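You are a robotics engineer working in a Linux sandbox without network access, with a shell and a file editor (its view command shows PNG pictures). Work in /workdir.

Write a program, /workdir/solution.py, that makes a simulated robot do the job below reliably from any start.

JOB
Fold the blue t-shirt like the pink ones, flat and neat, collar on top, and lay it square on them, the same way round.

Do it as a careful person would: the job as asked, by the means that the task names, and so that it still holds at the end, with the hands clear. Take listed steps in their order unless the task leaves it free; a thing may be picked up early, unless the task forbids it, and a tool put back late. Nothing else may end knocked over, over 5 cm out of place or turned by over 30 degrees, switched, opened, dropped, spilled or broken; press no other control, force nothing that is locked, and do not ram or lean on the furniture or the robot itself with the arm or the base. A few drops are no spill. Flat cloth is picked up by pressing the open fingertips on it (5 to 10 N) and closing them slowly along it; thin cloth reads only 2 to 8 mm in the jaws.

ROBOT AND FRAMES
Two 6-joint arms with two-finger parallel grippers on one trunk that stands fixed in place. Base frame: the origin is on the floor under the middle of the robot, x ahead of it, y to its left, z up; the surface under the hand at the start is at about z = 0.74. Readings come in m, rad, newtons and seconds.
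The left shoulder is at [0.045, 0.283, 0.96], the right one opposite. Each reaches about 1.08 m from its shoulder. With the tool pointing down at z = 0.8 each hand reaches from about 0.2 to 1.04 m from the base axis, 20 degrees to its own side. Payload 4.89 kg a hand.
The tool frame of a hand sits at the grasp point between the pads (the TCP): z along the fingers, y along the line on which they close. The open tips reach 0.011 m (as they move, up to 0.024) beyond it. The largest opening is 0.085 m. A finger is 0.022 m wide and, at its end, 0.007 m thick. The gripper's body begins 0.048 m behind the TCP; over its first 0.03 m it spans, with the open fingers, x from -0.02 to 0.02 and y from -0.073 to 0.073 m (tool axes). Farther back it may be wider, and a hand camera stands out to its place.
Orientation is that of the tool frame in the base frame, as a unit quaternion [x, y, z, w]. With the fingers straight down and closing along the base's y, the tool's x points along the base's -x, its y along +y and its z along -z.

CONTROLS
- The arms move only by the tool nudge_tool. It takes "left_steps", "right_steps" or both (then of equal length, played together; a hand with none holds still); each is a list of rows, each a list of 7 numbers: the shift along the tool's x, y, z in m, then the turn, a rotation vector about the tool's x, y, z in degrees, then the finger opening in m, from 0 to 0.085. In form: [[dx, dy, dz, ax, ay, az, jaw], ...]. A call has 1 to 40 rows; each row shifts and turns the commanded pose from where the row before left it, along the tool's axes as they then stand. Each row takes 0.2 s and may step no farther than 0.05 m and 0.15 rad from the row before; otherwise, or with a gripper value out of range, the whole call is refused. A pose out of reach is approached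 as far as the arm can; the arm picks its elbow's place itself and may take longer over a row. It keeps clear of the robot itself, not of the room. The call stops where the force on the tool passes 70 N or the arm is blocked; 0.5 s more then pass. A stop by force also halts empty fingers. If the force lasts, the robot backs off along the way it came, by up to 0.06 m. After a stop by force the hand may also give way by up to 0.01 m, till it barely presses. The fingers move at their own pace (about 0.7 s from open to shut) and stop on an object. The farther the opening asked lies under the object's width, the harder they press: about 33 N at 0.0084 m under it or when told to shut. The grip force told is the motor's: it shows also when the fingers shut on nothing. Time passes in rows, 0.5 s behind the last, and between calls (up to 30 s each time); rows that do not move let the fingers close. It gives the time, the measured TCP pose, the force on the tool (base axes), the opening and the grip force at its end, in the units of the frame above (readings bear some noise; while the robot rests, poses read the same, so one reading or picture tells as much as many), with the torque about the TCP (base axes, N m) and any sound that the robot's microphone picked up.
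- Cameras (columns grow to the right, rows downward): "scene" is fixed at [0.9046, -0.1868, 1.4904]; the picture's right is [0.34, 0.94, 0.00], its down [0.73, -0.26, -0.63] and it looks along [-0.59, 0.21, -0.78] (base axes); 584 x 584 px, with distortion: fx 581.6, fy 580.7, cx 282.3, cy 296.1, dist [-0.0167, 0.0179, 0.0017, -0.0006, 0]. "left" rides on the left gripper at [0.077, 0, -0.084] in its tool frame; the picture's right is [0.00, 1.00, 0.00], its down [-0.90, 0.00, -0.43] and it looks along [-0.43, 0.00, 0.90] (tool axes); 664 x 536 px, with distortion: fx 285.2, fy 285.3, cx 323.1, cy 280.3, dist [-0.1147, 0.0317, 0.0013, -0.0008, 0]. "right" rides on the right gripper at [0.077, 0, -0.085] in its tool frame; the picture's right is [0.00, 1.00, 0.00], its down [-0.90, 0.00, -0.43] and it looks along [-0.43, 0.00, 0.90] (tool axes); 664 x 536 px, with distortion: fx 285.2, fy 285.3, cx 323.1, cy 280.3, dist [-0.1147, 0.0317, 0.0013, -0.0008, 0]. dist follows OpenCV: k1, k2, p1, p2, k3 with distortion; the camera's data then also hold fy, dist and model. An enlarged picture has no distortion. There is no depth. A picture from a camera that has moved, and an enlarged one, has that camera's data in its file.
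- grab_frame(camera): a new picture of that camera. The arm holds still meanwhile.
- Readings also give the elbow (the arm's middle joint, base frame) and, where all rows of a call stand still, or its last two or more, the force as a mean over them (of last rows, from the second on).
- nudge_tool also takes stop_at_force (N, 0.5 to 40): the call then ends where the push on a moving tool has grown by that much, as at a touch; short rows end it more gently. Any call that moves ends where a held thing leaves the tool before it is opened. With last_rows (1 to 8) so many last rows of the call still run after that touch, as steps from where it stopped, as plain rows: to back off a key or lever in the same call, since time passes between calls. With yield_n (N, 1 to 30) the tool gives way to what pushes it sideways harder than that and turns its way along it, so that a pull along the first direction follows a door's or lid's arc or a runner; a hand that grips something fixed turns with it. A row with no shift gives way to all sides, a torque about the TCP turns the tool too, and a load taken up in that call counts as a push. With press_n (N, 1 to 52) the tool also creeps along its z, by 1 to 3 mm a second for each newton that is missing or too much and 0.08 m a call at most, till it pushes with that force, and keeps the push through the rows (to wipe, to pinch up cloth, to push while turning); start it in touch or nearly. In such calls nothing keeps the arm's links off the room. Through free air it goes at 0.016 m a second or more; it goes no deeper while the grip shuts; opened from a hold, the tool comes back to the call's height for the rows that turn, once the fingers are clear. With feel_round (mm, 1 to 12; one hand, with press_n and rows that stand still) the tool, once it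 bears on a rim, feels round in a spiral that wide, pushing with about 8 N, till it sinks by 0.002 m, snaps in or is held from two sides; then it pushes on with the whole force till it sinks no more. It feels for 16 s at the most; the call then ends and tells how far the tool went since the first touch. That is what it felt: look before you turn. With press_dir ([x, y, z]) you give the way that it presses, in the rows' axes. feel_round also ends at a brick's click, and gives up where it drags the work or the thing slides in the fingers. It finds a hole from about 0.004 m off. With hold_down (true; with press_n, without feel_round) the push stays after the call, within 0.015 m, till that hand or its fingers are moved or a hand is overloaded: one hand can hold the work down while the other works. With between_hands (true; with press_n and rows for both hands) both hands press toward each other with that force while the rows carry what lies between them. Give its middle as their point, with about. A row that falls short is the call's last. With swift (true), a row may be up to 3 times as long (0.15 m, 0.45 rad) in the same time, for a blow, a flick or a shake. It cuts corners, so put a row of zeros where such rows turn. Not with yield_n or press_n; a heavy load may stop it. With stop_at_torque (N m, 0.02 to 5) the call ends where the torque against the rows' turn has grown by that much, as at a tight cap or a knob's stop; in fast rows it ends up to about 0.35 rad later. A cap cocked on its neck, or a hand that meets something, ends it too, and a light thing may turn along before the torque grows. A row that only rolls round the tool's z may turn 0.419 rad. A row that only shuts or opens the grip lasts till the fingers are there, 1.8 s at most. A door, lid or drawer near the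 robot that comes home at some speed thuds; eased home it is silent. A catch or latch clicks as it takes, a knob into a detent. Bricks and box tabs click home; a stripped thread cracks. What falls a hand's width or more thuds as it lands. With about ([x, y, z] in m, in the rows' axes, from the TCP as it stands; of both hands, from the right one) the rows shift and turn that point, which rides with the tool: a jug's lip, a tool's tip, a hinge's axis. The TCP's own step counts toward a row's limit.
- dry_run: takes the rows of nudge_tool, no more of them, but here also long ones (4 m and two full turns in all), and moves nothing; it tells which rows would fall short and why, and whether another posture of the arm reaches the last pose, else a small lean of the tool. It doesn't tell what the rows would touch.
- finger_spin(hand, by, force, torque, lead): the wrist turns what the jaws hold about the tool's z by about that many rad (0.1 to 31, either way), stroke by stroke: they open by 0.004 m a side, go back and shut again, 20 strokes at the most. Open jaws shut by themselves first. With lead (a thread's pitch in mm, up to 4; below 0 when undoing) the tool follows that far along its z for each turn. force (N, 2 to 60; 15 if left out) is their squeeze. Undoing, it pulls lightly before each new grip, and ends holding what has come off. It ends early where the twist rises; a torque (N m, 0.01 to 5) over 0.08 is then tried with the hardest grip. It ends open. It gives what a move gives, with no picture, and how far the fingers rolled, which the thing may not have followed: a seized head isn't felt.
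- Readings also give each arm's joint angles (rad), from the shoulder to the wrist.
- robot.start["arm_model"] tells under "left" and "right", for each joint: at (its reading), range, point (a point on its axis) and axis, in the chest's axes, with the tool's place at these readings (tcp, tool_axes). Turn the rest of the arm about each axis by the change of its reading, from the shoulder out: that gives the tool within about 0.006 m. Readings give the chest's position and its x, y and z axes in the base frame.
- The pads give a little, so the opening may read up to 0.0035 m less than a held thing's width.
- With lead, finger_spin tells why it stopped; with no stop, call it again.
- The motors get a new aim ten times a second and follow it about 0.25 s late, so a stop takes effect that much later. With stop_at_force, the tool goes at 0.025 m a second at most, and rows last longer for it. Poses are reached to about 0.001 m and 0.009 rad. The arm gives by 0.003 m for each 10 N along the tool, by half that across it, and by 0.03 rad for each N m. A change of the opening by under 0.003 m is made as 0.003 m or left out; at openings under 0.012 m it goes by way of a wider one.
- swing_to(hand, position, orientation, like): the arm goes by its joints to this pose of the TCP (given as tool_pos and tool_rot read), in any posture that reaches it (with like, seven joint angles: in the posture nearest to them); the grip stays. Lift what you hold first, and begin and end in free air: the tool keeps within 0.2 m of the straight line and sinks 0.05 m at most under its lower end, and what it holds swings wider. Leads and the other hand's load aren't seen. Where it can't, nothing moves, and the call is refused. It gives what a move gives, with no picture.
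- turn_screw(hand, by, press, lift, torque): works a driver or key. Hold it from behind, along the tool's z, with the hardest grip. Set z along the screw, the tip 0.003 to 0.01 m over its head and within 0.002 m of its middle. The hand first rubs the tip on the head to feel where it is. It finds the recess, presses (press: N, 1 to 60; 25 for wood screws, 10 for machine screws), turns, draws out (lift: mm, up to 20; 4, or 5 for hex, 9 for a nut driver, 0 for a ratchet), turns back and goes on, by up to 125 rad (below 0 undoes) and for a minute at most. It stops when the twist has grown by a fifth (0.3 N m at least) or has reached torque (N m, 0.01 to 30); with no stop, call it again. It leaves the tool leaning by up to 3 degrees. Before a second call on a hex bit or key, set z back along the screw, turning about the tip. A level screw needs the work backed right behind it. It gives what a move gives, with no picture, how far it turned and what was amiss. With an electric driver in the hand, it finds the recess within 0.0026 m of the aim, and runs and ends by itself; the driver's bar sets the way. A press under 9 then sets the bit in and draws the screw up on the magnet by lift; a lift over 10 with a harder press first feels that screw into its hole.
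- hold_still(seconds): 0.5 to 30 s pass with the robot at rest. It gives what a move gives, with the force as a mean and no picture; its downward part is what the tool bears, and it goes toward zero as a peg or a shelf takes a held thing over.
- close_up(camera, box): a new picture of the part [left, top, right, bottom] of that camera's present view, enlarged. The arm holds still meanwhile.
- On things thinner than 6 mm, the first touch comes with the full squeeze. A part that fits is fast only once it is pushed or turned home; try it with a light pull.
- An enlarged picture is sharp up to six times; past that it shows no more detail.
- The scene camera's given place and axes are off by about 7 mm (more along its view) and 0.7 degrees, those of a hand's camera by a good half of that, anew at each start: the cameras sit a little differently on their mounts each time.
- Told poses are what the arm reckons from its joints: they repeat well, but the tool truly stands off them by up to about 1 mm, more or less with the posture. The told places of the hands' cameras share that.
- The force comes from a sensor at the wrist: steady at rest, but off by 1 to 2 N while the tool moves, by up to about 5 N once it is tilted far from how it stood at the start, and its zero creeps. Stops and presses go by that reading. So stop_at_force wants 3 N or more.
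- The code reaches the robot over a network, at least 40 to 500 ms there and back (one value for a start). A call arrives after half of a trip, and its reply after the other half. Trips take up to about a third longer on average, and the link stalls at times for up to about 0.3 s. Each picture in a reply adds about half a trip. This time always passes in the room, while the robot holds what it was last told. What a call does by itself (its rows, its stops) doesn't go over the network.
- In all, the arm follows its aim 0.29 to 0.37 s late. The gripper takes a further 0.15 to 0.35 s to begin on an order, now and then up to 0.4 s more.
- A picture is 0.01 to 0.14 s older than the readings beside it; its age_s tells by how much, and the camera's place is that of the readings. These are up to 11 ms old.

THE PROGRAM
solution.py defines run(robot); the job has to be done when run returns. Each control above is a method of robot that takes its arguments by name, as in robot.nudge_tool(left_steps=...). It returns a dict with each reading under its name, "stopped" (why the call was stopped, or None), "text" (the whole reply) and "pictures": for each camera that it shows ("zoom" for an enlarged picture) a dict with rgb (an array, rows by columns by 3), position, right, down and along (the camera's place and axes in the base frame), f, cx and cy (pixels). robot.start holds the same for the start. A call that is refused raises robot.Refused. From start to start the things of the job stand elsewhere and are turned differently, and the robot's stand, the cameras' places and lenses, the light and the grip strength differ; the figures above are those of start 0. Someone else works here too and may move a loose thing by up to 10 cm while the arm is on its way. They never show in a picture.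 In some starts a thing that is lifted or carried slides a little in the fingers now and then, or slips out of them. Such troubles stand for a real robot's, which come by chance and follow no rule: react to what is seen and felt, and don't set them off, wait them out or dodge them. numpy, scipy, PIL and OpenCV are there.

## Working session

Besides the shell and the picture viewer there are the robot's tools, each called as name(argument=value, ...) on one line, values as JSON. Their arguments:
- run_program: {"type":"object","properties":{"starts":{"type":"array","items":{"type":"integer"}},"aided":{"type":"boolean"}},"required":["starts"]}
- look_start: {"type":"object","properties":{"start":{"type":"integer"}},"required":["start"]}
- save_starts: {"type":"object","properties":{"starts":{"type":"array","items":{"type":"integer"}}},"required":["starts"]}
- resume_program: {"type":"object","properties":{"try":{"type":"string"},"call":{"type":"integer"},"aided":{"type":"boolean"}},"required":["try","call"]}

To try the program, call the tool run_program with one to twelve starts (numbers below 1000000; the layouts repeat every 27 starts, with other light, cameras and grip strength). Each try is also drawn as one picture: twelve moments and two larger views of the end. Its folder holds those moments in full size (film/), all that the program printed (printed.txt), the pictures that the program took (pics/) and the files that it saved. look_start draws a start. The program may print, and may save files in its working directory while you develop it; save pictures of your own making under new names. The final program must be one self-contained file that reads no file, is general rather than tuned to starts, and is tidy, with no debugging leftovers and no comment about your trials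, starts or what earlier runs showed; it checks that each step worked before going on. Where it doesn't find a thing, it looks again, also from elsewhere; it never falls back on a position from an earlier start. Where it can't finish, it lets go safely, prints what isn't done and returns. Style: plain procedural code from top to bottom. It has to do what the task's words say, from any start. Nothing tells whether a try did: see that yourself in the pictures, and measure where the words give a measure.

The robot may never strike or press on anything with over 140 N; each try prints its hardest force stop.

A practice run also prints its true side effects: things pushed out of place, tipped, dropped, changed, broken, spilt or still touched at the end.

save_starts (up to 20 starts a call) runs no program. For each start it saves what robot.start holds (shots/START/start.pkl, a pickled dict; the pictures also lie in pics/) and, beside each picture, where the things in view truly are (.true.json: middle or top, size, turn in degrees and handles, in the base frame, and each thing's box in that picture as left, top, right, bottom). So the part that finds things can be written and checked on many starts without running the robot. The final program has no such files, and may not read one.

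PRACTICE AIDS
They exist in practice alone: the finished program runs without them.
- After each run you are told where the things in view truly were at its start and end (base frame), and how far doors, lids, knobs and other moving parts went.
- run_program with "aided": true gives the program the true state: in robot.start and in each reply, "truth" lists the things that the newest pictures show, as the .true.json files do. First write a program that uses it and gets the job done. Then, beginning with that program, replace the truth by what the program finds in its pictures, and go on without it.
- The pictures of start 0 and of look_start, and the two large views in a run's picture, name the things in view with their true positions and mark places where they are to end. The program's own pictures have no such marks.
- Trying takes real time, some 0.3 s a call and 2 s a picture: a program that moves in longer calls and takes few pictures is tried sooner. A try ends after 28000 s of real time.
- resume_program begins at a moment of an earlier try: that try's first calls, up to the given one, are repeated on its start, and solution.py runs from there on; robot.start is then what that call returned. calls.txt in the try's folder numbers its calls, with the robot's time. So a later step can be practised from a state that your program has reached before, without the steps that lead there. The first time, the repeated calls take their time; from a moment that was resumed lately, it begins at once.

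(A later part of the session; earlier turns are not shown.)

run_program(starts=[36,42,43,44,50,52,53], aided=true)

```text
start 36: the program ran to its end; ended at 8 s after 6 calls; force stops 0; side effects: none; picture: runs/017_start36/film.png
truly, at the start (base frame, m): blue t-shirt middle [0.51, -0.011, 0.742], its own corners (two of the hem, then the upper outer ends) [[0.251, 0.108, 0.742], [0.315, -0.219, 0.742], [0.671, -0.236, 0.743], [0.573, 0.259, 0.743]], the middle of its top edge [0.709, 0.029, 0.742], 100% lying open; folded pink t-shirt middle [0.449, -0.403, 0.771], turned -89.0 degrees; folded pink t-shirt middle [0.459, -0.399, 0.75], turned -91.0 degrees; floral cloth middle [0.744, 0.425, 0.766], its own corners [[0.787, 0.38, 0.74], [0.697, 0.286, 0.758], [0.612, 0.505, 0.74], [0.759, 0.607, 0.74]], 29% lying open
truly, at the end (base frame, m): blue t-shirt middle [0.51, -0.011, 0.742], its own corners (two of the hem, then the upper outer ends) [[0.251, 0.108, 0.742], [0.315, -0.219, 0.742], [0.671, -0.236, 0.743], [0.573, 0.259, 0.743]], the middle of its top edge [0.709, 0.029, 0.742], 100% lying open; folded pink t-shirt middle [0.449, -0.403, 0.771], turned -89.0 degrees; folded pink t-shirt middle [0.459, -0.399, 0.75], turned -91.0 degrees

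start 42: the program ran to its end; ended at 8 s after 6 calls; force stops 0; side effects: none; picture: runs/017_start42/film.png
truly, at the start (base frame, m): blue t-shirt middle [0.601, -0.003, 0.742], its own corners (two of the hem, then the upper outer ends) [[0.348, 0.128, 0.742], [0.396, -0.201, 0.742], [0.751, -0.236, 0.743], [0.678, 0.264, 0.743]], the middle of its top edge [0.802, 0.027, 0.742], 100% lying open; folded pink t-shirt middle [0.622, -0.397, 0.771], turned -79.0 degrees; folded pink t-shirt middle [0.633, -0.385, 0.75], turned -82.0 degrees; floral cloth middle [0.844, 0.425, 0.766], its own corners [[0.887, 0.381, 0.74], [0.797, 0.287, 0.758], [0.712, 0.505, 0.74], [0.859, 0.607, 0.74]], 29% lying open
truly, at the end (base frame, m): blue t-shirt middle [0.601, -0.003, 0.742], its own corners (two of the hem, then the upper outer ends) [[0.348, 0.128, 0.742], [0.396, -0.201, 0.742], [0.751, -0.236, 0.743], [0.678, 0.264, 0.743]], the middle of its top edge [0.802, 0.027, 0.742], 100% lying open; folded pink t-shirt middle [0.622, -0.397, 0.771], turned -79.0 degrees; folded pink t-shirt middle [0.633, -0.385, 0.75], turned -82.0 degrees

start 43: the program ran to its end; ended at 7 s after 6 calls; force stops 0; side effects: none; picture: runs/017_start43/film.png
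truly, at the start (base frame, m): blue t-shirt middle [0.599, -0.023, 0.742], its own corners (two of the hem, then the upper outer ends) [[0.358, 0.129, 0.742], [0.378, -0.203, 0.742], [0.728, -0.269, 0.743], [0.699, 0.235, 0.743]], the middle of its top edge [0.802, -0.012, 0.742], 100% lying open; folded pink t-shirt middle [0.507, -0.389, 0.771], turned -62.0 degrees; folded pink t-shirt middle [0.513, -0.385, 0.75], turned -64.0 degrees
truly, at the end (base frame, m): blue t-shirt middle [0.599, -0.023, 0.742], its own corners (two of the hem, then the upper outer ends) [[0.358, 0.129, 0.742], [0.378, -0.203, 0.742], [0.728, -0.269, 0.743], [0.699, 0.235, 0.743]], the middle of its top edge [0.802, -0.012, 0.742], 100% lying open; folded pink t-shirt middle [0.507, -0.389, 0.771], turned -62.0 degrees; folded pink t-shirt middle [0.513, -0.385, 0.75], turned -64.0 degrees

start 44: the program ran to its end; ended at 9 s after 6 calls; force stops 0; side effects: none; picture: runs/017_start44/film.png
truly, at the start (base frame, m): blue t-shirt middle [0.615, -0.019, 0.742], its own corners (two of the hem, then the upper outer ends) [[0.37, 0.126, 0.742], [0.399, -0.205, 0.742], [0.751, -0.261, 0.743], [0.707, 0.242, 0.743]], the middle of its top edge [0.817, -0.002, 0.742], 100% lying open; folded pink t-shirt middle [0.525, -0.381, 0.771], turned -59.0 degrees; folded pink t-shirt middle [0.53, -0.376, 0.75], turned -62.0 degrees; floral cloth middle [0.844, 0.425, 0.766], its own corners [[0.887, 0.38, 0.74], [0.797, 0.286, 0.758], [0.712, 0.505, 0.74], [0.859, 0.607, 0.74]], 29% lying open
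truly, at the end (base frame, m): blue t-shirt middle [0.615, -0.019, 0.742], its own corners (two of the hem, then the upper outer ends) [[0.37, 0.126, 0.742], [0.399, -0.205, 0.742], [0.751, -0.261, 0.743], [0.707, 0.242, 0.743]], the middle of its top edge [0.817, -0.002, 0.742], 100% lying open; folded pink t-shirt middle [0.525, -0.381, 0.771], turned -59.0 degrees; folded pink t-shirt middle [0.53, -0.376, 0.75], turned -62.0 degrees

start 50: the program ran to its end; ended at 7 s after 6 calls; force stops 0; side effects: none; picture: runs/017_start50/film.png
truly, at the start (base frame, m): blue t-shirt middle [0.665, -0.038, 0.742], its own corners (two of the hem, then the upper outer ends) [[0.412, 0.094, 0.742], [0.46, -0.236, 0.742], [0.814, -0.271, 0.743], [0.743, 0.228, 0.743]], the middle of its top edge [0.866, -0.009, 0.742], 100% lying open; folded pink t-shirt middle [0.625, -0.439, 0.771], turned -95.0 degrees; folded pink t-shirt middle [0.635, -0.44, 0.75], turned -97.0 degrees
truly, at the end (base frame, m): blue t-shirt middle [0.665, -0.038, 0.742], its own corners (two of the hem, then the upper outer ends) [[0.412, 0.094, 0.742], [0.46, -0.236, 0.742], [0.814, -0.271, 0.743], [0.743, 0.228, 0.743]], the middle of its top edge [0.866, -0.009, 0.742], 100% lying open; folded pink t-shirt middle [0.625, -0.439, 0.771], turned -95.0 degrees; folded pink t-shirt middle [0.635, -0.44, 0.75], turned -97.0 degrees

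start 52: the program ran to its end; ended at 9 s after 6 calls; force stops 0; side effects: none; picture: runs/017_start52/film.png
truly, at the start (base frame, m): blue t-shirt middle [0.503, -0.117, 0.742], its own corners (two of the hem, then the upper outer ends) [[0.251, 0.016, 0.742], [0.297, -0.314, 0.742], [0.652, -0.351, 0.743], [0.582, 0.149, 0.743]], the middle of its top edge [0.704, -0.089, 0.742], 100% lying open; folded pink t-shirt middle [0.371, -0.53, 0.771], turned -78.0 degrees; folded pink t-shirt middle [0.382, -0.517, 0.75], turned -81.0 degrees; floral cloth middle [0.744, 0.325, 0.766], its own corners [[0.787, 0.28, 0.74], [0.697, 0.186, 0.758], [0.612, 0.405, 0.74], [0.759, 0.507, 0.74]], 29% lying open
truly, at the end (base frame, m): blue t-shirt middle [0.503, -0.117, 0.742], its own corners (two of the hem, then the upper outer ends) [[0.251, 0.016, 0.742], [0.297, -0.314, 0.742], [0.652, -0.351, 0.743], [0.582, 0.149, 0.743]], the middle of its top edge [0.704, -0.089, 0.742], 100% lying open; folded pink t-shirt middle [0.371, -0.53, 0.771], turned -78.0 degrees; folded pink t-shirt middle [0.382, -0.517, 0.75], turned -81.0 degrees; floral cloth middle [0.744, 0.325, 0.766], its own corners [[0.787, 0.28, 0.74], [0.697, 0.186, 0.758], [0.612, 0.405, 0.74], [0.759, 0.507, 0.74]], 29% lying open

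start 53: the program ran to its end; ended at 9 s after 6 calls; force stops 0; side effects: none; picture: runs/017_start53/film.png
truly, at the start (base frame, m): blue t-shirt middle [0.504, -0.129, 0.742], its own corners (two of the hem, then the upper outer ends) [[0.242, -0.017, 0.742], [0.314, -0.342, 0.742], [0.671, -0.351, 0.743], [0.561, 0.142, 0.743]], the middle of its top edge [0.702, -0.086, 0.742], 100% lying open; folded pink t-shirt middle [0.506, -0.532, 0.771], turned -96.0 degrees; folded pink t-shirt middle [0.516, -0.536, 0.75], turned -99.0 degrees; floral cloth middle [0.744, 0.325, 0.766], its own corners [[0.787, 0.281, 0.74], [0.697, 0.187, 0.758], [0.612, 0.405, 0.74], [0.759, 0.507, 0.74]], 29% lying open
truly, at the end (base frame, m): blue t-shirt middle [0.504, -0.129, 0.742], its own corners (two of the hem, then the upper outer ends) [[0.242, -0.017, 0.742], [0.314, -0.342, 0.742], [0.671, -0.351, 0.743], [0.561, 0.142, 0.743]], the middle of its top edge [0.702, -0.086, 0.742], 100% lying open; folded pink t-shirt middle [0.506, -0.532, 0.771], turned -96.0 degrees; folded pink t-shirt middle [0.516, -0.536, 0.75], turned -99.0 degrees; floral cloth middle [0.744, 0.325, 0.766], its own corners [[0.787, 0.281, 0.74], [0.697, 0.187, 0.758], [0.612, 0.405, 0.74], [0.759, 0.507, 0.74]], 29% lying open
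```

```bash
cd /workdir; ls; ls dev runs; cat dev/lib.py
```

```text
dev
pics
runs
shots
solution.py
start0
dev:
a1.png
a2.png
a3.png
a4.png
arm.py
col.py
e1.py
e10.py
e10a.py
e11.py
e2.py
e3.py
e4.py
e5.py
e6.py
e7.py
e7a.py
e8.py
e8a.py
e9.py
flipped.pkl
k1.py
k2.py
k3.py
kin.py
lib.py
m.png
m2.png
m3.png
mock.py
mont.py
o1.png
o2.png
ortho.png
ov.py
ov0.png
ov1.png
ov2.png
per.py
t1.py
vis.py

runs:
002_start1
004_start4
005_start4
006_start4
007_start4
008_start4
009_start4
010_start4
011_start4
012_start4
013_start4
014_start4
015_start4
016_start27
016_start28
016_start29
016_start30
016_start31
016_start32
016_start33
016_start34
016_start35
017_start36
017_start42
017_start43
017_start44
017_start50
017_start52
017_start53
import time, pickle
import numpy as np, cv2
from scipy.spatial.transform import Rotation as Rot, Slerp

DOWN = Rot.from_quat([0, 1, 0, 0])
HANDS = ('left', 'right')
S = {}

def note(r):
    for k, v in r.items():
        if k != 'pictures':
            S[k] = v
    return r

def pose(h):
    return np.array(S[h + '_tool_pos'], float), Rot.from_quat(S[h + '_tool_rot'])

def ori(yaw=0, pitch=0, roll=0):
    """degrees; yaw about base z, then lean about the tool's y (pitch) and x (roll)"""
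    return Rot.from_euler('z', yaw, degrees=True) * DOWN * Rot.from_euler('y', pitch, degrees=True) * Rot.from_euler('x', roll, degrees=True)

def show(tag):
    print(tag, 't=%.0f/%.0f' % (S['time'], time.time() - S['t0']), S['stopped'] or '', 'w', *(S[h + '_width'] for h in HANDS))

def play(robot, paths, **kw):
    """paths: hand -> list of (pos, rot, jaw), one per row"""
    n = len(next(iter(paths.values())))
    r = None
    rows = {}
    for h, path in paths.items():
        p, R = pose(h)
        rows[h] = []
        for q, Q, jaw in path:
            rows[h].append([*map(float, R.inv().apply(q - p)), *map(float, np.degrees((R.inv() * Q).as_rotvec())), float(jaw)])
            p, R = q, Q
            S[h + '_jaw'] = jaw
    for i in range(0, n, 40):
        r = note(robot.nudge_tool(**{h + '_steps': rows[h][i:i + 40] for h in rows}, **kw))
        if r['stopped']:
            break
    return r

def go(robot, goals, step=0.04, n=None, **kw):
    """goals: hand -> (pos|None, rot|None, jaw|None)"""
    full = {}
    need = 1
    for h, (q, Q, jaw) in goals.items():
        p, R = pose(h)
        q = p if q is None else np.array(q, float)
        Q = R if Q is None else Q
        jaw = S[h + '_jaw'] if jaw is None else jaw
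        full[h] = p, R, q, Q, jaw
        need = max(need, int(np.ceil(np.linalg.norm(q - p) / step)), int(np.ceil((R.inv() * Q).magnitude() / 0.14)))
    n = max(n or 1, need)
    paths = {}
    for h, (p, R, q, Q, jaw) in full.items():
        v = (R.inv() * Q).as_rotvec()
        paths[h] = [(p + (q - p) * k / n, R * Rot.from_rotvec(v * k / n), jaw) for k in range(1, n + 1)]
    return play(robot, paths, **kw)

def snap(robot, cam, name):
    r = note(robot.grab_frame(camera=cam))
    p = r['pictures'][cam]
    if 'frame' in S:
        for t in r.get('truth') or []:
            if t['name'].startswith('blue'):
                o, yaw, z = S['frame']; u, v = axes(yaw)
                P = np.array(t['own_corners'] + [t['neck']]) - [*o, z]
                print('  T', name, ' '.join('%s(%d,%d,%d)' % (n, 1e3 * p[:2] @ u, 1e3 * p[:2] @ v, 1e3 * p[2]) for n, p in zip(('hL', 'hR', 'sR', 'sL', 'neck'), P)), 'top %d' % (1e3 * (t['top_z'] - z)))
    pickle.dump(p, open(name + '.pkl', 'wb'))
    return p

def begin(robot):
    note(robot.start)
    S['t0'] = time.time()
    for h in HANDS:
        S[h + '_jaw'] = 0.085 if S[h + '_width'] > 0.08 else (0.0 if S[h + '_grasp_force'] > 5 else S[h + '_width'])

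TABLE = 0.74
TIP = 0.0245

def frame_from_truth(robot):
    T = [t for t in robot.start['truth'] if t['name'].startswith('blue')][0]
    c = np.array(T['own_corners'])[:, :2]
    hem = (c[0] + c[1]) / 2
    v = (c[0] - c[1]) / np.linalg.norm(c[0] - c[1]); u = np.array([v[1], -v[0]])
    return hem, u, v, np.degrees(np.arctan2(u[1], u[0]))

def tcp(tip, R):
    return np.array(tip, float) - R.apply([0, 0, TIP])

def pinch(robot, spots, opening=0.035, force=7, z=0.768, steps=4):
    """spots: hand -> (xy, yaw)"""
    go(robot, {h: ([*p, z + 0.03], ori(y), opening) for h, (p, y) in spots.items()}, step=0.048)
    go(robot, {h: ([*p, z], ori(y), opening) for h, (p, y) in spots.items()}, step=0.015)
    note(robot.nudge_tool(**{h + '_steps': [[0, 0, 0, 0, 0, 0, opening]] * 3 for h in spots}, press_n=force))
    show('pressed')
    note(robot.nudge_tool(**{h + '_steps': [[0, 0, 0, 0, 0, 0, float(j)] for j in np.linspace(opening, 0.0, steps + 1)[1:]] for h in spots}, press_n=force))
    for h in spots: S[h + '_jaw'] = 0
    show('shut')

def sweep(robot, keys, step=0.02, **kw):
    """keys: list of dict hand -> (tip, rot, jaw); straight lines between them"""
    paths = {h: [] for h in keys[0]}
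    cur = {h: (pose(h)[0] + pose(h)[1].apply([0, 0, TIP]), pose(h)[1]) for h in paths}
    for key in keys:
        n = 1
        for h, (q, Q, jaw) in key.items():
            p, R = cur[h]
            n = max(n, int(np.ceil(np.linalg.norm(np.array(q) - p) / step)), int(np.ceil((R.inv() * Q).magnitude() / 0.13)), int(np.ceil(np.linalg.norm(tcp(q, Q) - tcp(p, R)) / 0.045)))
        for h, (q, Q, jaw) in key.items():
            p, R = cur[h]; q = np.array(q, float); w = (R.inv() * Q).as_rotvec()
            for k in range(1, n + 1):
                Rk = R * Rot.from_rotvec(w * k / n)
                paths[h].append((tcp(p + (q - p) * k / n, Rk), Rk, jaw))
            cur[h] = q, Q
    return play(robot, paths, **kw)

def overview(robot, name):
    go(robot, {h: ([*pose(h)[0][:2], 0.9], ori(), None) for h in HANDS}, step=0.048)
    go(robot, {'left': ([0.55, 0.2, 1.12], ori(), 0.085), 'right': ([0.6, -0.1, 1.12], ori(), 0.085)}, step=0.048)
    snap(robot, 'right', name); snap(robot, 'scene', 's')

def lean(R, d, deg):
    """R leaned so that the fingers point towards the level direction d"""
    return Rot.from_rotvec(np.cross([0, 0, -1], [*d, 0]) * np.radians(deg)) * R

def axes(deg):
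    a = np.radians(deg); return np.array([np.cos(a), np.sin(a)]), np.array([-np.sin(a), np.cos(a)])

def look(robot, name, x=0.5, y=0.0, z=1.25):
    go(robot, {h: (pose(h)[0] + [0, 0, max(0, 0.88 - pose(h)[0][2])], None, None) for h in HANDS}, step=0.048)
    go(robot, {'left': ([0.45, 0.33, 1.1], ori(), 0.085), 'right': ([x, y - 0.05, z], ori(), 0.085)}, step=0.048)
    return snap(robot, 'right', name)

def grip(robot, spots, opening=0.03, force=7, top=0.004, steps=2):
    """spots: hand -> (xy, rot)"""
    sweep(robot, [{h: ([*p, TABLE + 0.12], R, opening) for h, (p, R) in spots.items()},
                  {h: ([*p, TABLE + 0.02], R, opening) for h, (p, R) in spots.items()}], step=0.04) 
    sweep(robot, [{h: ([*p, TABLE + top], R, opening) for h, (p, R) in spots.items()}], step=0.01)
    note(robot.nudge_tool(**{h + '_steps': [[0, 0, 0, 0, 0, 0, opening]] * 3 for h in spots}, press_n=force))
    show('pressed')
    note(robot.nudge_tool(**{h + '_steps': [[0, 0, 0, 0, 0, 0, float(j)] for j in np.linspace(opening, 0.0, steps + 1)[1:]] for h in spots}, press_n=force))
    for h in spots: S[h + '_jaw'] = 0
    show('shut')
```

```bash
cd /workdir; for f in per e7a e8a e10a e10 e11; do echo "#### $f"; cat dev/$f.py; done
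```

```text
#### per

RES = 0.002
X0, X1, Y0, Y1 = 0.1, 1.1, -0.8, 0.6
GX, GY = np.meshgrid(np.arange(X0, X1, RES), np.arange(Y0, Y1, RES), indexing='ij')
GRID = np.stack([GX, GY], -1)

def project(pic, P):
    d = np.asarray(P, float) - pic['position']
    z = d @ pic['along']; x = d @ pic['right'] / z; y = d @ pic['down'] / z
    r2 = x * x + y * y
    ok = (z > 0.02) & (r2 < 3.0)
    k1, k2, p1, p2, k3 = pic.get('dist', np.zeros(5))
    k = 1 + k1 * r2 + k2 * r2 ** 2 + k3 * r2 ** 3
    x, y = x * k + 2 * p1 * x * y + p2 * (r2 + 2 * x * x), y * k + p1 * (r2 + 2 * y * y) + 2 * p2 * x * y
    return np.where(ok, pic['f'] * x + pic['cx'], -9), np.where(ok, pic.get('fy', pic['f']) * y + pic['cy'], -9)

def tints(pic, z):
    col, row = project(pic, np.dstack([GX, GY, GX * 0 + z]))
    rgb = cv2.remap(cv2.GaussianBlur(pic['rgb'].astype(np.float32), (0, 0), 0.7), col.astype(np.float32), row.astype(np.float32), cv2.INTER_LINEAR)
    L = np.log(rgb + 4)
    b = L[..., 2] - L[..., 0]; g = L[..., 1] - (L[..., 0] + L[..., 2]) / 2
    seen = rgb.max(-1) > 35
    wood = seen & (b < np.percentile(b[seen], 35))
    return b - np.median(b[wood]), g - np.median(g[wood]), seen

def biggest(mask):
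    mask = cv2.morphologyEx(mask.astype(np.uint8), cv2.MORPH_OPEN, np.ones((3, 3), np.uint8))
    cs, _ = cv2.findContours(mask, cv2.RETR_EXTERNAL, cv2.CHAIN_APPROX_NONE)
    out = np.zeros_like(mask)
    if cs:
        cv2.drawContours(out, [max(cs, key=cv2.contourArea)], -1, 1, -1)
    return out > 0

def blue_mask(pic, z):
    b, g, seen = tints(pic, z)
    gs = cv2.blur(g, (5, 5))
    core = biggest(seen & (cv2.blur(b, (5, 5)) > 0.62) & (gs < 0.03) & (gs > -0.16))
    near = cv2.dilate(core.astype(np.uint8), np.ones((7, 7), np.uint8)) > 0
    return biggest(core | near & seen & (b > 0.5 * np.median(b[core])))

def pink_mask(pic, z):
    b, g, seen = tints(pic, z)
    return biggest(seen & (g < -0.13) & (b < 0.65))

def edge(P, along, across, lo, hi):
    """outermost points of P in the direction across, in bins along"""
    a, c = P @ along, P @ across
    bins = np.arange(lo, hi, 0.006)
    return np.array([[t + 0.003, c[(a >= t) & (a < t + 0.006)].max(initial=-9)] for t in bins])

def flat_shirt(mask):
    P = GRID[mask]; c = P.mean(0); Q = (P - c)[::7]
    def score(deg):
        u, v = axes(deg); M = c + Q - 2 * np.outer(Q @ v, v)
        i = np.clip(np.round((M - [X0, Y0]) / RES).astype(int), 0, np.array(mask.shape) - 1)
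        return mask[i[:, 0], i[:, 1]].mean()
    yaw = max(np.arange(-90, 90, 0.5), key=score)
    u, v = axes(yaw)
    wide = np.abs(Q @ v) > 0.8 * np.abs(Q @ v).max()
    if (Q[wide] @ u).mean() < 0:
        yaw += 180; u, v = -u, -v
    u0 = np.percentile(P @ u, 0.3)
    L, R = (np.polyfit(*edge(P, u, s * v, u0 + 0.03, u0 + 0.2).T, 1) for s in (1, -1))
    yaw += np.degrees(L[0] - R[0]) / 2
    u, v = axes(yaw); u0 = np.percentile(P @ u, 0.3)
    L, R = (np.median(edge(P, u, s * v, u0 + 0.03, u0 + 0.2)[:, 1]) for s in (1, -1))
    mid = (L - R) / 2
    u0 = -np.median(edge(P, v, -u, mid - 0.1, mid + 0.1)[:, 1])
    hem = u0 * u + mid * v
    UV = (P - hem) @ np.array([u, v]).T
    tips = [UV[np.argmax(s * UV[:, 1])] for s in (1, -1)]
    return dict(hem=hem, yaw=yaw, half=(L + R) / 2, length=UV[:, 0].max(), tips=np.array(tips), sym=score(yaw), area=len(P) * RES ** 2, UV=UV)

def box(mask, yaw0):
    (cx, cy), (w, h), a = cv2.minAreaRect((GRID[mask] * 1000).astype(np.float32))
    yaw = (a - yaw0 + 45) % 90 - 45 + yaw0
    u, v = axes(yaw); P = GRID[mask]
    return dict(c=np.array([cx, cy]) / 1000, yaw=yaw, length=np.ptp(P @ u), width=np.ptp(P @ v), fill=mask.sum() * RES ** 2 / (w * h / 1e6))
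#### e7a
SG = {'left': 1, 'right': -1}
def halved(mask, yaw):
    P = GRID[mask]
    for _ in range(2):
        u, v = axes(yaw); mid = (P @ v).mean()
        E = edge(P, v, -u, mid - 0.12, mid + 0.12)
        yaw += np.degrees(np.polyfit(*E.T, 1)[0])
    u, v = axes(yaw); mid = (P @ v).mean()
    u0 = -np.median(edge(P, v, -u, mid - 0.12, mid + 0.12)[:, 1])
    L, R = (np.median(edge(P, u, s * v, u0 + 0.008, u0 + 0.026)[:, 1]) for s in (1, -1))
    o = u0 * u + (L - R) / 2 * v
    return dict(o=o, yaw=yaw, half=(L + R) / 2, length=(P @ u).max() - u0)

def step1(robot):
    f = flat_shirt(blue_mask(look(robot, 'a0'), 0.744)); f.pop('UV'); print(f)
    hem, yaw = f['hem'], f['yaw']; u, v = axes(yaw)
    F = 0.215; H = 0.138
    R = {h: ori(yaw - 90 * s) for h, s in SG.items()}
    go(robot, {h: ([*(hem + u * F + v * s * H), 0.92], R[h], 0.035) for h, s in SG.items()}, step=0.048)
    grip(robot, {h: (hem + u * F + v * s * H, R[h]) for h, s in SG.items()}, opening=0.035)
    def key(uu, z, l, jaw=0, half=H - 0.002):
        return {h: ([*(hem + u * uu + v * s * half), TABLE + z], lean(R[h], u, l), jaw) for h, s in SG.items()}
    sweep(robot, [key(F + 0.01, 0.025, 0), key(F + 0.09, 0.235, 35)], step=0.025)
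    show('top'); snap(robot, 'scene', 's')
    sweep(robot, [key(F + 0.07, 0.215, 35), key(F - 0.04, 0.105, 35), key(F - 0.135, 0.012, 40)], step=0.022)
    show('down'); snap(robot, 'scene', 's')
    sweep(robot, [key(F - 0.135, 0.013, 40, 0.022), key(F - 0.17, 0.05, 40, 0.022), key(F - 0.16, 0.12, 25, 0.022)])
    return yaw

def step2(robot, yaw=7):
    pic = look(robot, 'a1', 0.52, -0.1, 1.22)
    f = halved(blue_mask(pic, 0.748), yaw); print(f)
    p = box(pink_mask(pic, 0.778), 0); print(p)
    V = 0.1; U = {'left': 0.022, 'right': 0.187}; SP = {'left': 5, 'right': -14}
    def key(o, yaw, vv, z, ll, lr, jaw=0, sp=SP):
        u, v = axes(yaw)
        return {h: ([*(o + u * U[h] + v * vv), z], lean(lean(ori(yaw), u, sp[h]), -v, l), jaw) for h, l in (('left', ll), ('right', lr))}
    o, yaw = f['o'], f['yaw']
    k = key(o, yaw, V, 0.9, 0, 0, 0.035)
    sweep(robot, [k], step=0.045)
    grip(robot, {h: (k[h][0][:2], k[h][1]) for h in k}, opening=0.035, top=0.008)
    pyaw = p['yaw']; pu, pv = axes(pyaw); po = p['c'] - pu * f['length'] / 2
    T = 0.782; S2 = {'left': 10, 'right': -20}
    sweep(robot, [key(o, yaw, V - 0.01, TABLE + 0.03, 0, 0), key(o, yaw, V - 0.16, TABLE + 0.2, 45, 10), key(po, pyaw, 0.16, T + 0.37, 72, 45, 0, S2)], step=0.028)
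    show('top'); snap(robot, 'scene', 's')
    sweep(robot, [key(po, pyaw, 0.07, T + 0.355, 72, 45, 0, S2)], step=0.018)
    show('over'); snap(robot, 'scene', 's')
    sweep(robot, [key(po, pyaw, -0.085, T + 0.195, 70, 42, 0, S2)], step=0.02)
    show('right'); snap(robot, 'scene', 's'); snap(robot, 'right', 's')
    sweep(robot, [key(po, pyaw, 0.0, T + 0.115, 60, 40, 0, S2)], step=0.02)
    snap(robot, 'scene', 's')
    sweep(robot, [key(po, pyaw, 0.09, T + 0.025, 50, 40)], step=0.02)
    show('down'); snap(robot, 'scene', 's'); snap(robot, 'left', 's')
    sweep(robot, [key(po, pyaw, 0.09, T + 0.025, 50, 40, 0.026)] * 2 + [key(po, pyaw, 0.135, T + 0.06, 50, 40, 0.026), key(po, pyaw, 0.2, T + 0.15, 50, 30, 0.026)])
    go(robot, {'left': ([0.45, 0.1, 1.05], ori(), 0.085)}, step=0.048)
    go(robot, {'right': ([p['c'][0] + 0.02, p['c'][1] + 0.08, 1.1], ori(), 0.085)}, step=0.048)
    pic = snap(robot, 'right', 'a2'); snap(robot, 'scene', 's')
    print(box(blue_mask(pic, 0.8), pyaw))
    show('end')
#### e8a
def step1b(robot):
    hem = np.array([0.3713, -0.0399]); yaw = 7.7; u, v = axes(yaw)
    F = 0.215; H = 0.138
    R = {h: ori(yaw - 90 * s) for h, s in SG.items()}
    def key(uu, z, l, jaw=0, half=H):
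        return {h: ([*(hem + u * uu + v * s * half), TABLE + z], lean(R[h], u, l), jaw) for h, s in SG.items()}
    S['frame'] = (hem + u * (F - 0.145), yaw, TABLE)
    sweep(robot, [key(F + 0.01, 0.025, 0), key(F + 0.13, 0.25, 35)], step=0.025)
    snap(robot, 'scene', 'top')
    sweep(robot, [key(F + 0.10, 0.205, 35), key(F + 0.03, 0.15, 35)], step=0.022)
    snap(robot, 'scene', 'mid')
    sweep(robot, [key(F - 0.10, 0.025, 40)], step=0.022)
    snap(robot, 'scene', 'low')
    sweep(robot, [key(F - 0.145, 0.01, 40)], step=0.022)
    snap(robot, 'scene', 'down')
    sweep(robot, [key(F - 0.145, 0.013, 40, 0.022), key(F - 0.18, 0.05, 40, 0.022), key(F - 0.17, 0.12, 25, 0.022)])
    return yaw

U = {'left': 0.016, 'right': 0.187}; SP = {'left': 5, 'right': -14}; S2 = {'left': 10, 'right': -20}; T = 0.782
def key2(o, yaw, vv, z, ll, lr, jaw=0, sp=SP, dz=0, du=0):
    u, v = axes(yaw)
    return {h: ([*(o + u * (U[h] - du * SG[h]) + v * vv), z + dz * SG[h]], lean(lean(ori(yaw), u, sp[h]), -v, l), jaw) for h, l in (('left', ll), ('right', lr))}

def pick2(robot, yaw=7):
    pic = look(robot, 'a1', 0.52, -0.1, 1.22)
    f = halved(blue_mask(pic, 0.748), yaw); print(f)
    V = 0.097
    o, yaw = f['o'], f['yaw']
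    k = key2(o, yaw, V, 0.9, 0, 0, 0.035)
    sweep(robot, [k], step=0.045)
    grip(robot, {h: (k[h][0][:2], k[h][1]) for h in k}, opening=0.035, top=0.008)
    sweep(robot, [key2(o, yaw, V - 0.01, TABLE + 0.03, 0, 0), key2(o, yaw, V - 0.16, TABLE + 0.2, 35, 10), key2(PO, PYAW, 0.16, T + 0.36, 45, 40, 0, S2)], step=0.028)
    show('top')

PYAW = -5.0; PO = np.array([0.504, -0.403]) - axes(PYAW)[0] * 0.116
def finish(robot, vv=0.09, z=0.025):
    K = lambda *a, **k: key2(PO, PYAW, *a, **k)
    sweep(robot, [K(vv, T + z, 50, 40, 0.026)] * 2 + [K(vv + 0.045, T + z + 0.035, 50, 40, 0.026), K(0.2, T + 0.15, 50, 30, 0.026)])
    go(robot, {'left': ([0.45, 0.1, 1.05], ori(), 0.085)}, step=0.048)
    go(robot, {'right': ([0.53, -0.33, 1.05], ori(), 0.085)}, step=0.048)
    pic = snap(robot, 'right', 'a2')
    print(box(blue_mask(pic, 0.8), PYAW))
    go(robot, {'left': ([0.35, -0.28, 0.87], lean(ori(-45), axes(-45)[0], 35), 0.085), 'right': ([0.65, -0.35, 1.15], None, None)}, step=0.048)
    snap(robot, 'left', 'a3')
    show('end')
#### e10a
def half(robot):
    f = flat_shirt(blue_mask(look(robot, 'a0'), 0.744))
    hem, yaw = f['hem'], f['yaw']; u, v = axes(yaw)
    F = 0.224; H = 0.138
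    R = {h: ori(yaw - 90 * s) for h, s in SG.items()}
    go(robot, {h: ([*(hem + u * F + v * s * H), 0.92], R[h], 0.035) for h, s in SG.items()}, step=0.048)
    grip(robot, {h: (hem + u * F + v * s * H, R[h]) for h, s in SG.items()}, opening=0.035)
    def key(uu, z, l, jaw=0, half=H):
        return {h: ([*(hem + u * uu + v * s * half), TABLE + z], lean(R[h], u, l), jaw) for h, s in SG.items()}
    S['frame'] = (hem + u * (F - 0.166), yaw, TABLE)
    sweep(robot, [key(F + 0.01, 0.025, 0), key(F + 0.13, 0.245, 35), key(F + 0.10, 0.205, 35), key(F + 0.02, 0.15, 35), key(F - 0.11, 0.03, 40), key(F - 0.155, 0.01, 40)], step=0.025)
    sweep(robot, [key(F - 0.155, 0.013, 40, 0.022), key(F - 0.19, 0.05, 35, 0.022), key(F - 0.17, 0.12, 20, 0.022)])
    return yaw

def pat(robot, spots, force=12):
    u, v = axes(PYAW)
    go(robot, {'left': ([0.45, 0.1, 1.05], ori(), 0.085)}, step=0.048)
    R = lean(ori(PYAW), -v, 25)
    for a, b in spots:
        p = PO + u * a + v * b
        sweep(robot, [{'right': ([*p, T + 0.08], R, 0.02)}], step=0.04)
        sweep(robot, [{'right': ([*p, T + 0.012], R, 0.02)}], step=0.015, stop_at_force=force)
        show('pat'); print(S['right_force'], S['right_tool_pos'])
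        sweep(robot, [{'right': ([*p, T + 0.08], R, 0.02)}], step=0.03)
        snap(robot, 'scene', 'pat')
    go(robot, {'right': ([0.53, -0.33, 1.05], ori(), 0.085)}, step=0.048)
    print(box(blue_mask(snap(robot, 'right', 'a4'), 0.8), PYAW))
#### e10
def run(robot):
    begin(robot)
    U['right'] = 0.18
    pick2(robot, half(robot))
    S['frame'] = (PO, PYAW, T)
    K = lambda *a, **k: key2(PO, PYAW, *a, **k)
    sweep(robot, [K(0.2, T + 0.33, 45, 40, 0, S2), K(0.05, T + 0.21, 45, 42, 0, S2)], step=0.022)
    snap(robot, 'left', 'in')
    sweep(robot, [K(-0.085, T + 0.22, 45, 42, 0, S2)], step=0.02)
    snap(robot, 'left', 'right')
    sweep(robot, [K(-0.08, T + 0.15, 45, 42, 0, S2)], step=0.02)
    snap(robot, 'left', 'sunk')
    sweep(robot, [K(0.0, T + 0.085, 45, 40, 0, S2)], step=0.02)
    snap(robot, 'left', 'low')
    sweep(robot, [K(0.085, T + 0.022, 50, 40)], step=0.02)
    snap(robot, 'left', 'down')
    finish(robot, 0.085, 0.022)
    pat(robot, [(0.025, -0.06), (0.025, -0.02)])
#### e11
def run(robot):
    begin(robot)
    p = box(pink_mask(look(robot, 'v0'), 0.778), 0); c = p['c']
    sweep(robot, [{'right': ([c[0] + 0.02, c[1] + 0.04, 1.06], lean(ori(), [0, -1], 25), 0.085)}], step=0.045)
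    snap(robot, 'right', 'v1'); snap(robot, 'scene', 's1')
    if abs(c[0] - 0.577) < 0.01:
        for rows in ([[0, -0.6, 0, 0, 0, 0, 0.085], [0, -0.6, 0, 0, 0, 0, 0.085]], [[0, -0.1, 0, 0, 0, 0, 0.085]]):
            r = robot.dry_run(left_steps=rows); print({k: v for k, v in r.items() if k in ('stopped', 'text')}, list(r))
```

```bash
cd /workdir; for f in arm mock vis mont; do echo "#### $f"; cat dev/$f.py; done
```

```text
#### arm
import numpy as np, pickle, json
from scipy.spatial.transform import Rotation as Rot
M = pickle.load(open('/workdir/shots/4/start.pkl', 'rb'))['arm_model']
J = [0, 1, 3, 4, 5, 6]
def rod(a, t):
    K = np.array([[0, -a[2], a[1]], [a[2], 0, -a[0]], [-a[1], a[0], 0]])
    return np.eye(3) + np.sin(t) * K + (1 - np.cos(t)) * K @ K
A = {}
for h in M:
    ax = np.array(M[h]['axis'])[J]; ax /= np.linalg.norm(ax, axis=1)[:, None]
    A[h] = dict(at=np.array(M[h]['at'])[J], ax=ax, pt=np.array(M[h]['point'])[J] + [0, 0, 0.96], tcp=np.array(M[h]['tcp']) + [0, 0, 0.96],
                R=Rot.from_matrix(np.array(M[h]['tool_axes']).T).as_matrix(), rng=np.array(M[h]['range'])[J])
def fk(h, q):
    a = A[h]; R = np.eye(3); t = np.zeros(3); P = []; X = []
    for i in range(6):
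        p = R @ a['pt'][i] + t; x = R @ a['ax'][i]; P.append(p); X.append(x)
        Q = rod(x, q[i] - a['at'][i]); R = Q @ R; t = Q @ (t - p) + p
    return R @ a['tcp'] + t, R @ a['R'], np.array(P), np.array(X)
def ik(h, p, R, q):
    q = q.copy(); R = R.as_matrix()
    for it in range(40):
        t, Q, P, X = fk(h, q)
        e = np.r_[p - t, 0.3 * Rot.from_matrix(R @ Q.T).as_rotvec()]
        if np.linalg.norm(e) < 2e-4: break
        Jm = np.vstack([np.cross(X, t - P).T, 0.3 * X.T])
        dq = Jm.T @ np.linalg.solve(Jm @ Jm.T + 1e-5 * np.eye(6), e)
        q = np.clip(q + dq / max(1, np.abs(dq).max() / 0.3), A[h]['rng'][:, 0], A[h]['rng'][:, 1])
    return q, np.linalg.norm(e)
def caps(h, q):
    t, R, P, X = fk(h, q)
    n = P[4] - P[3]; n /= np.linalg.norm(n)
    z = R[:, 2]; W = t - 0.242 * z; w = (W - P[4]) / 0.1
    T = lambda *v: t + R @ np.array(v)
    return dict(upper=(P[1], P[2] + 0.131 * n, 0.05), elbow=(P[2] + 0.02 * n, P[2] + 0.14 * n, 0.058), fore=(P[2], P[3], 0.04),
                w1=(P[3] - 0.02 * n, P[3] + 0.12 * n, 0.04), w2=(P[4] - 0.01 * w, P[4] + 0.11 * w, 0.04), w3=(W - 0.02 * z, W + 0.15 * z, 0.04),
                body=(T(0, -0.04, -0.06), T(0, 0.04, -0.06), 0.022), cam=(T(0.04, 0, -0.1), T(0.08, 0, -0.09), 0.022), fing=(T(0, 0, -0.05), T(0, 0, 0.012), 0.012))
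TS = np.linspace(0, 1, 13)[:, None]
def dist(c, d):
    p = c[0] + TS * (c[1] - c[0]); e = d[1] - d[0]
    s = np.clip((p - d[0]) @ e / (e @ e), 0, 1)
    return np.linalg.norm(p - d[0] - s[:, None] * e, axis=1).min() - c[2] - d[2]
def clear(q):
    C = {h: caps(h, q[h]) for h in q}
    between = min((dist(C['left'][a], C['right'][b]), a, b) for a in C['left'] for b in C['right'])
    own = min((dist(C[h][a], C[h][b]), h, a, b) for h in C for a in ('w3', 'body', 'cam') for b in ('fore', 'upper'))
    own2 = min((dist(C[h][a], C[h][b]), h, a, b) for h in C for a in ('body', 'cam') for b in ('w1',))
    wall = min((min(c[0][1], c[1][1]) - c[2], h, k) for h in C for k, c in C[h].items())
    return between, min(own, own2), wall
WALL = [-.581,-.585,-.678,-.625,-.587,-.579,-.587,-.59,-.575,-.583,-.635,-.588,-.626,-.582,-.581,-.588,-.578,-.577,-.586,-.632,-.601,-.595,-.573,-.58,-.587,-.689,-.684]
def layout(s):
    T = json.load(open(f'/workdir/shots/{s}/pics/000_right.true.json'))['things']
    p = max([t for t in T if 'pink' in t['name']], key=lambda t: t['centre'][2])
    return np.array(p['centre'][:2]), p['yaw'] + 90, WALL[s]
#### mock
import sys, os, pickle, numpy as np, runpy
sys.path.insert(0,'/workdir/dev')
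import arm
from scipy.spatial.transform import Rotation as Rot
class Mock:
    class Refused(Exception): pass
    def __init__(s, pics, start=4):
        s.start=pickle.load(open(f'/workdir/shots/{start}/start.pkl','rb')); s.st={k:v for k,v in s.start.items()}
        s.pics=[pickle.load(open(p,'rb')) for p in pics]; s.n=0; s.calls=0; s.wall=arm.WALL[start%27]
        s.q={h:np.array(s.start[h+'_joint angles'])[arm.J] for h in ('left','right')}
    def nudge_tool(s, **kw):
        s.calls+=1; hs=[h for h in s.q if kw.get(h+'_steps')]; n=len(kw[hs[0]+'_steps']); assert 1<=n<=40
        cur={h:(np.array(s.st[h+'_tool_pos']),Rot.from_quat(s.st[h+'_tool_rot'])) for h in hs}; err=(0,); B=O=W=(9,); el=9; dq=0
        for i in range(n):
            for h in hs:
                r=kw[h+'_steps'][i]; p,R=cur[h]
                assert np.linalg.norm(r[:3])<=0.05 and np.radians(np.linalg.norm(r[3:6]))<=0.15 and 0<=r[6]<=0.085,(h,r)
                cur[h]=p+R.apply(r[:3]),R*Rot.from_rotvec(r[3:6],degrees=True)
                q,e=arm.ik(h,*cur[h],s.q[h]); dq=max(dq,np.abs(q-s.q[h]).max()); s.q[h]=q; err=max(err,(e,h,i)); el=min(el,q[2]); s.st[h+'_width']=max(r[6],0.006)
            b,o,w=arm.clear(s.q); B=min(B,b); O=min(O,o); W=min(W,w)
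        if err[0]>0.002 or B[0]<0.035 or O[0]<0.025 or W[0]-s.wall<0.025 or el<0.3 or dq>0.3: print('  !! call',s.calls,'err %.3f'%err[0],err[1:],'between %.3f'%B[0],B[1:],'own %.3f'%O[0],O[1:],'wall %.3f'%(W[0]-s.wall),W[1:],'elbow %.2f dq %.2f'%(el,dq))
        for h in hs: s.st[h+'_tool_pos']=list(np.round(cur[h][0],4)); s.st[h+'_tool_rot']=list(cur[h][1].as_quat())
        s.st['time']+=0.2*n+0.6
        return dict(s.st)
    def grab_frame(s,camera):
        if camera!='scene': p=s.pics[min(s.n,len(s.pics)-1)]; s.n+=1
        else: p=s.start['pictures']['scene']
        return dict(s.st,pictures={camera:p})
if __name__=='__main__':
    m=Mock([os.path.abspath(p) for p in sys.argv[1:]]); os.makedirs('/tmp/mk',exist_ok=True); os.chdir('/tmp/mk')
    runpy.run_path('/workdir/solution.py')['run'](m); print('mock time',m.st['time'],m.calls)
#### vis
import pickle, sys, json, numpy as np, cv2
def project(pic, P):
    d = np.asarray(P, float) - pic['position']
    z = d @ pic['along']; x = d @ pic['right'] / z; y = d @ pic['down'] / z
    r2 = x * x + y * y
    ok = (z > 0.02) & (r2 < 3.0)
    if 'dist' in pic:
        k1, k2, p1, p2, k3 = pic['dist']
        k = 1 + k1 * r2 + k2 * r2 ** 2 + k3 * r2 ** 3
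        x, y = x * k + 2 * p1 * x * y + p2 * (r2 + 2 * x * x), y * k + p1 * (r2 + 2 * y * y) + 2 * p2 * x * y
    return np.where(ok, pic['f'] * x + pic['cx'], -9), np.where(ok, pic.get('fy', pic['f']) * y + pic['cy'], -9)
def ortho(pic, z, x0, x1, y0, y1, res=0.001, grid=True):
    # x up, y left
    X, Y = np.meshgrid(np.arange(x1, x0, -res), np.arange(y1, y0, -res), indexing='ij')
    u, v = project(pic, np.stack([X, Y, X * 0 + z], -1))
    im = cv2.remap(np.ascontiguousarray(pic['rgb'][..., ::-1]), u.astype(np.float32), v.astype(np.float32), cv2.INTER_CUBIC)
    if grid:
        for x in np.arange(np.ceil(x0 * 20) / 20, x1, 0.05):
            for y in np.arange(np.ceil(y0 * 20) / 20, y1, 0.05):
                cv2.circle(im, (round((y1 - y) / res), round((x1 - x) / res)), 1, (0, 0, 0), -1)
        for x in np.arange(np.ceil(x0 * 10) / 10, x1, 0.1): cv2.putText(im, '%.1f' % x, (0, round((x1 - x) / res) + 4), 0, 0.4, (0, 0, 255))
        for y in np.arange(np.ceil(y0 * 10) / 10, y1, 0.1): cv2.putText(im, '%.1f' % y, (round((y1 - y) / res) - 10, 10), 0, 0.4, (0, 0, 255))
    return im
def load(f):
    if f.endswith('.pkl'): return pickle.load(open(f, 'rb'))
    p = json.load(open(f[:-4] + '.json')); p = {k: (np.array(v) if isinstance(v, list) else v) for k, v in p.items()}
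    p['rgb'] = cv2.imread(f)[..., ::-1]; return p
if __name__ == '__main__':
    z, x0, x1, y0, y1, res, cols = map(float, sys.argv[1:8]); cols=int(cols)
    ims = []
    for f in sys.argv[8:]:
        im = ortho(load(f), z, x0, x1, y0, y1, res); cv2.putText(im, f.split('/')[-1], (30, 30), 0, 0.5, (0, 0, 0)); ims.append(im)
    while len(ims) % cols: ims.append(ims[0] * 0)
    cv2.imwrite('dev/m.png', np.vstack([np.hstack(ims[i:i + cols]) for i in range(0, len(ims), cols)]))
#### mont
import sys, cv2, numpy as np
out=sys.argv[1]; cols=int(sys.argv[2]); w=int(sys.argv[3]); fs=sys.argv[4:]
ims=[]
for f in fs:
    im=cv2.imread(f); h=int(w*0.85)
    s=min(w/im.shape[1],h/im.shape[0]); im=cv2.resize(im,None,fx=s,fy=s,interpolation=cv2.INTER_AREA)
    c=np.zeros((h,w,3),np.uint8); c[:im.shape[0],:im.shape[1]]=im[:h,:w]
    cv2.putText(c,f.split('/')[-1][:-4],(4,14),0,0.5,(0,255,255),1); ims.append(c)
while len(ims)%cols: ims.append(ims[0]*0)
cv2.imwrite(out,np.vstack([np.hstack(ims[i:i+cols]) for i in range(0,len(ims),cols)]))
```

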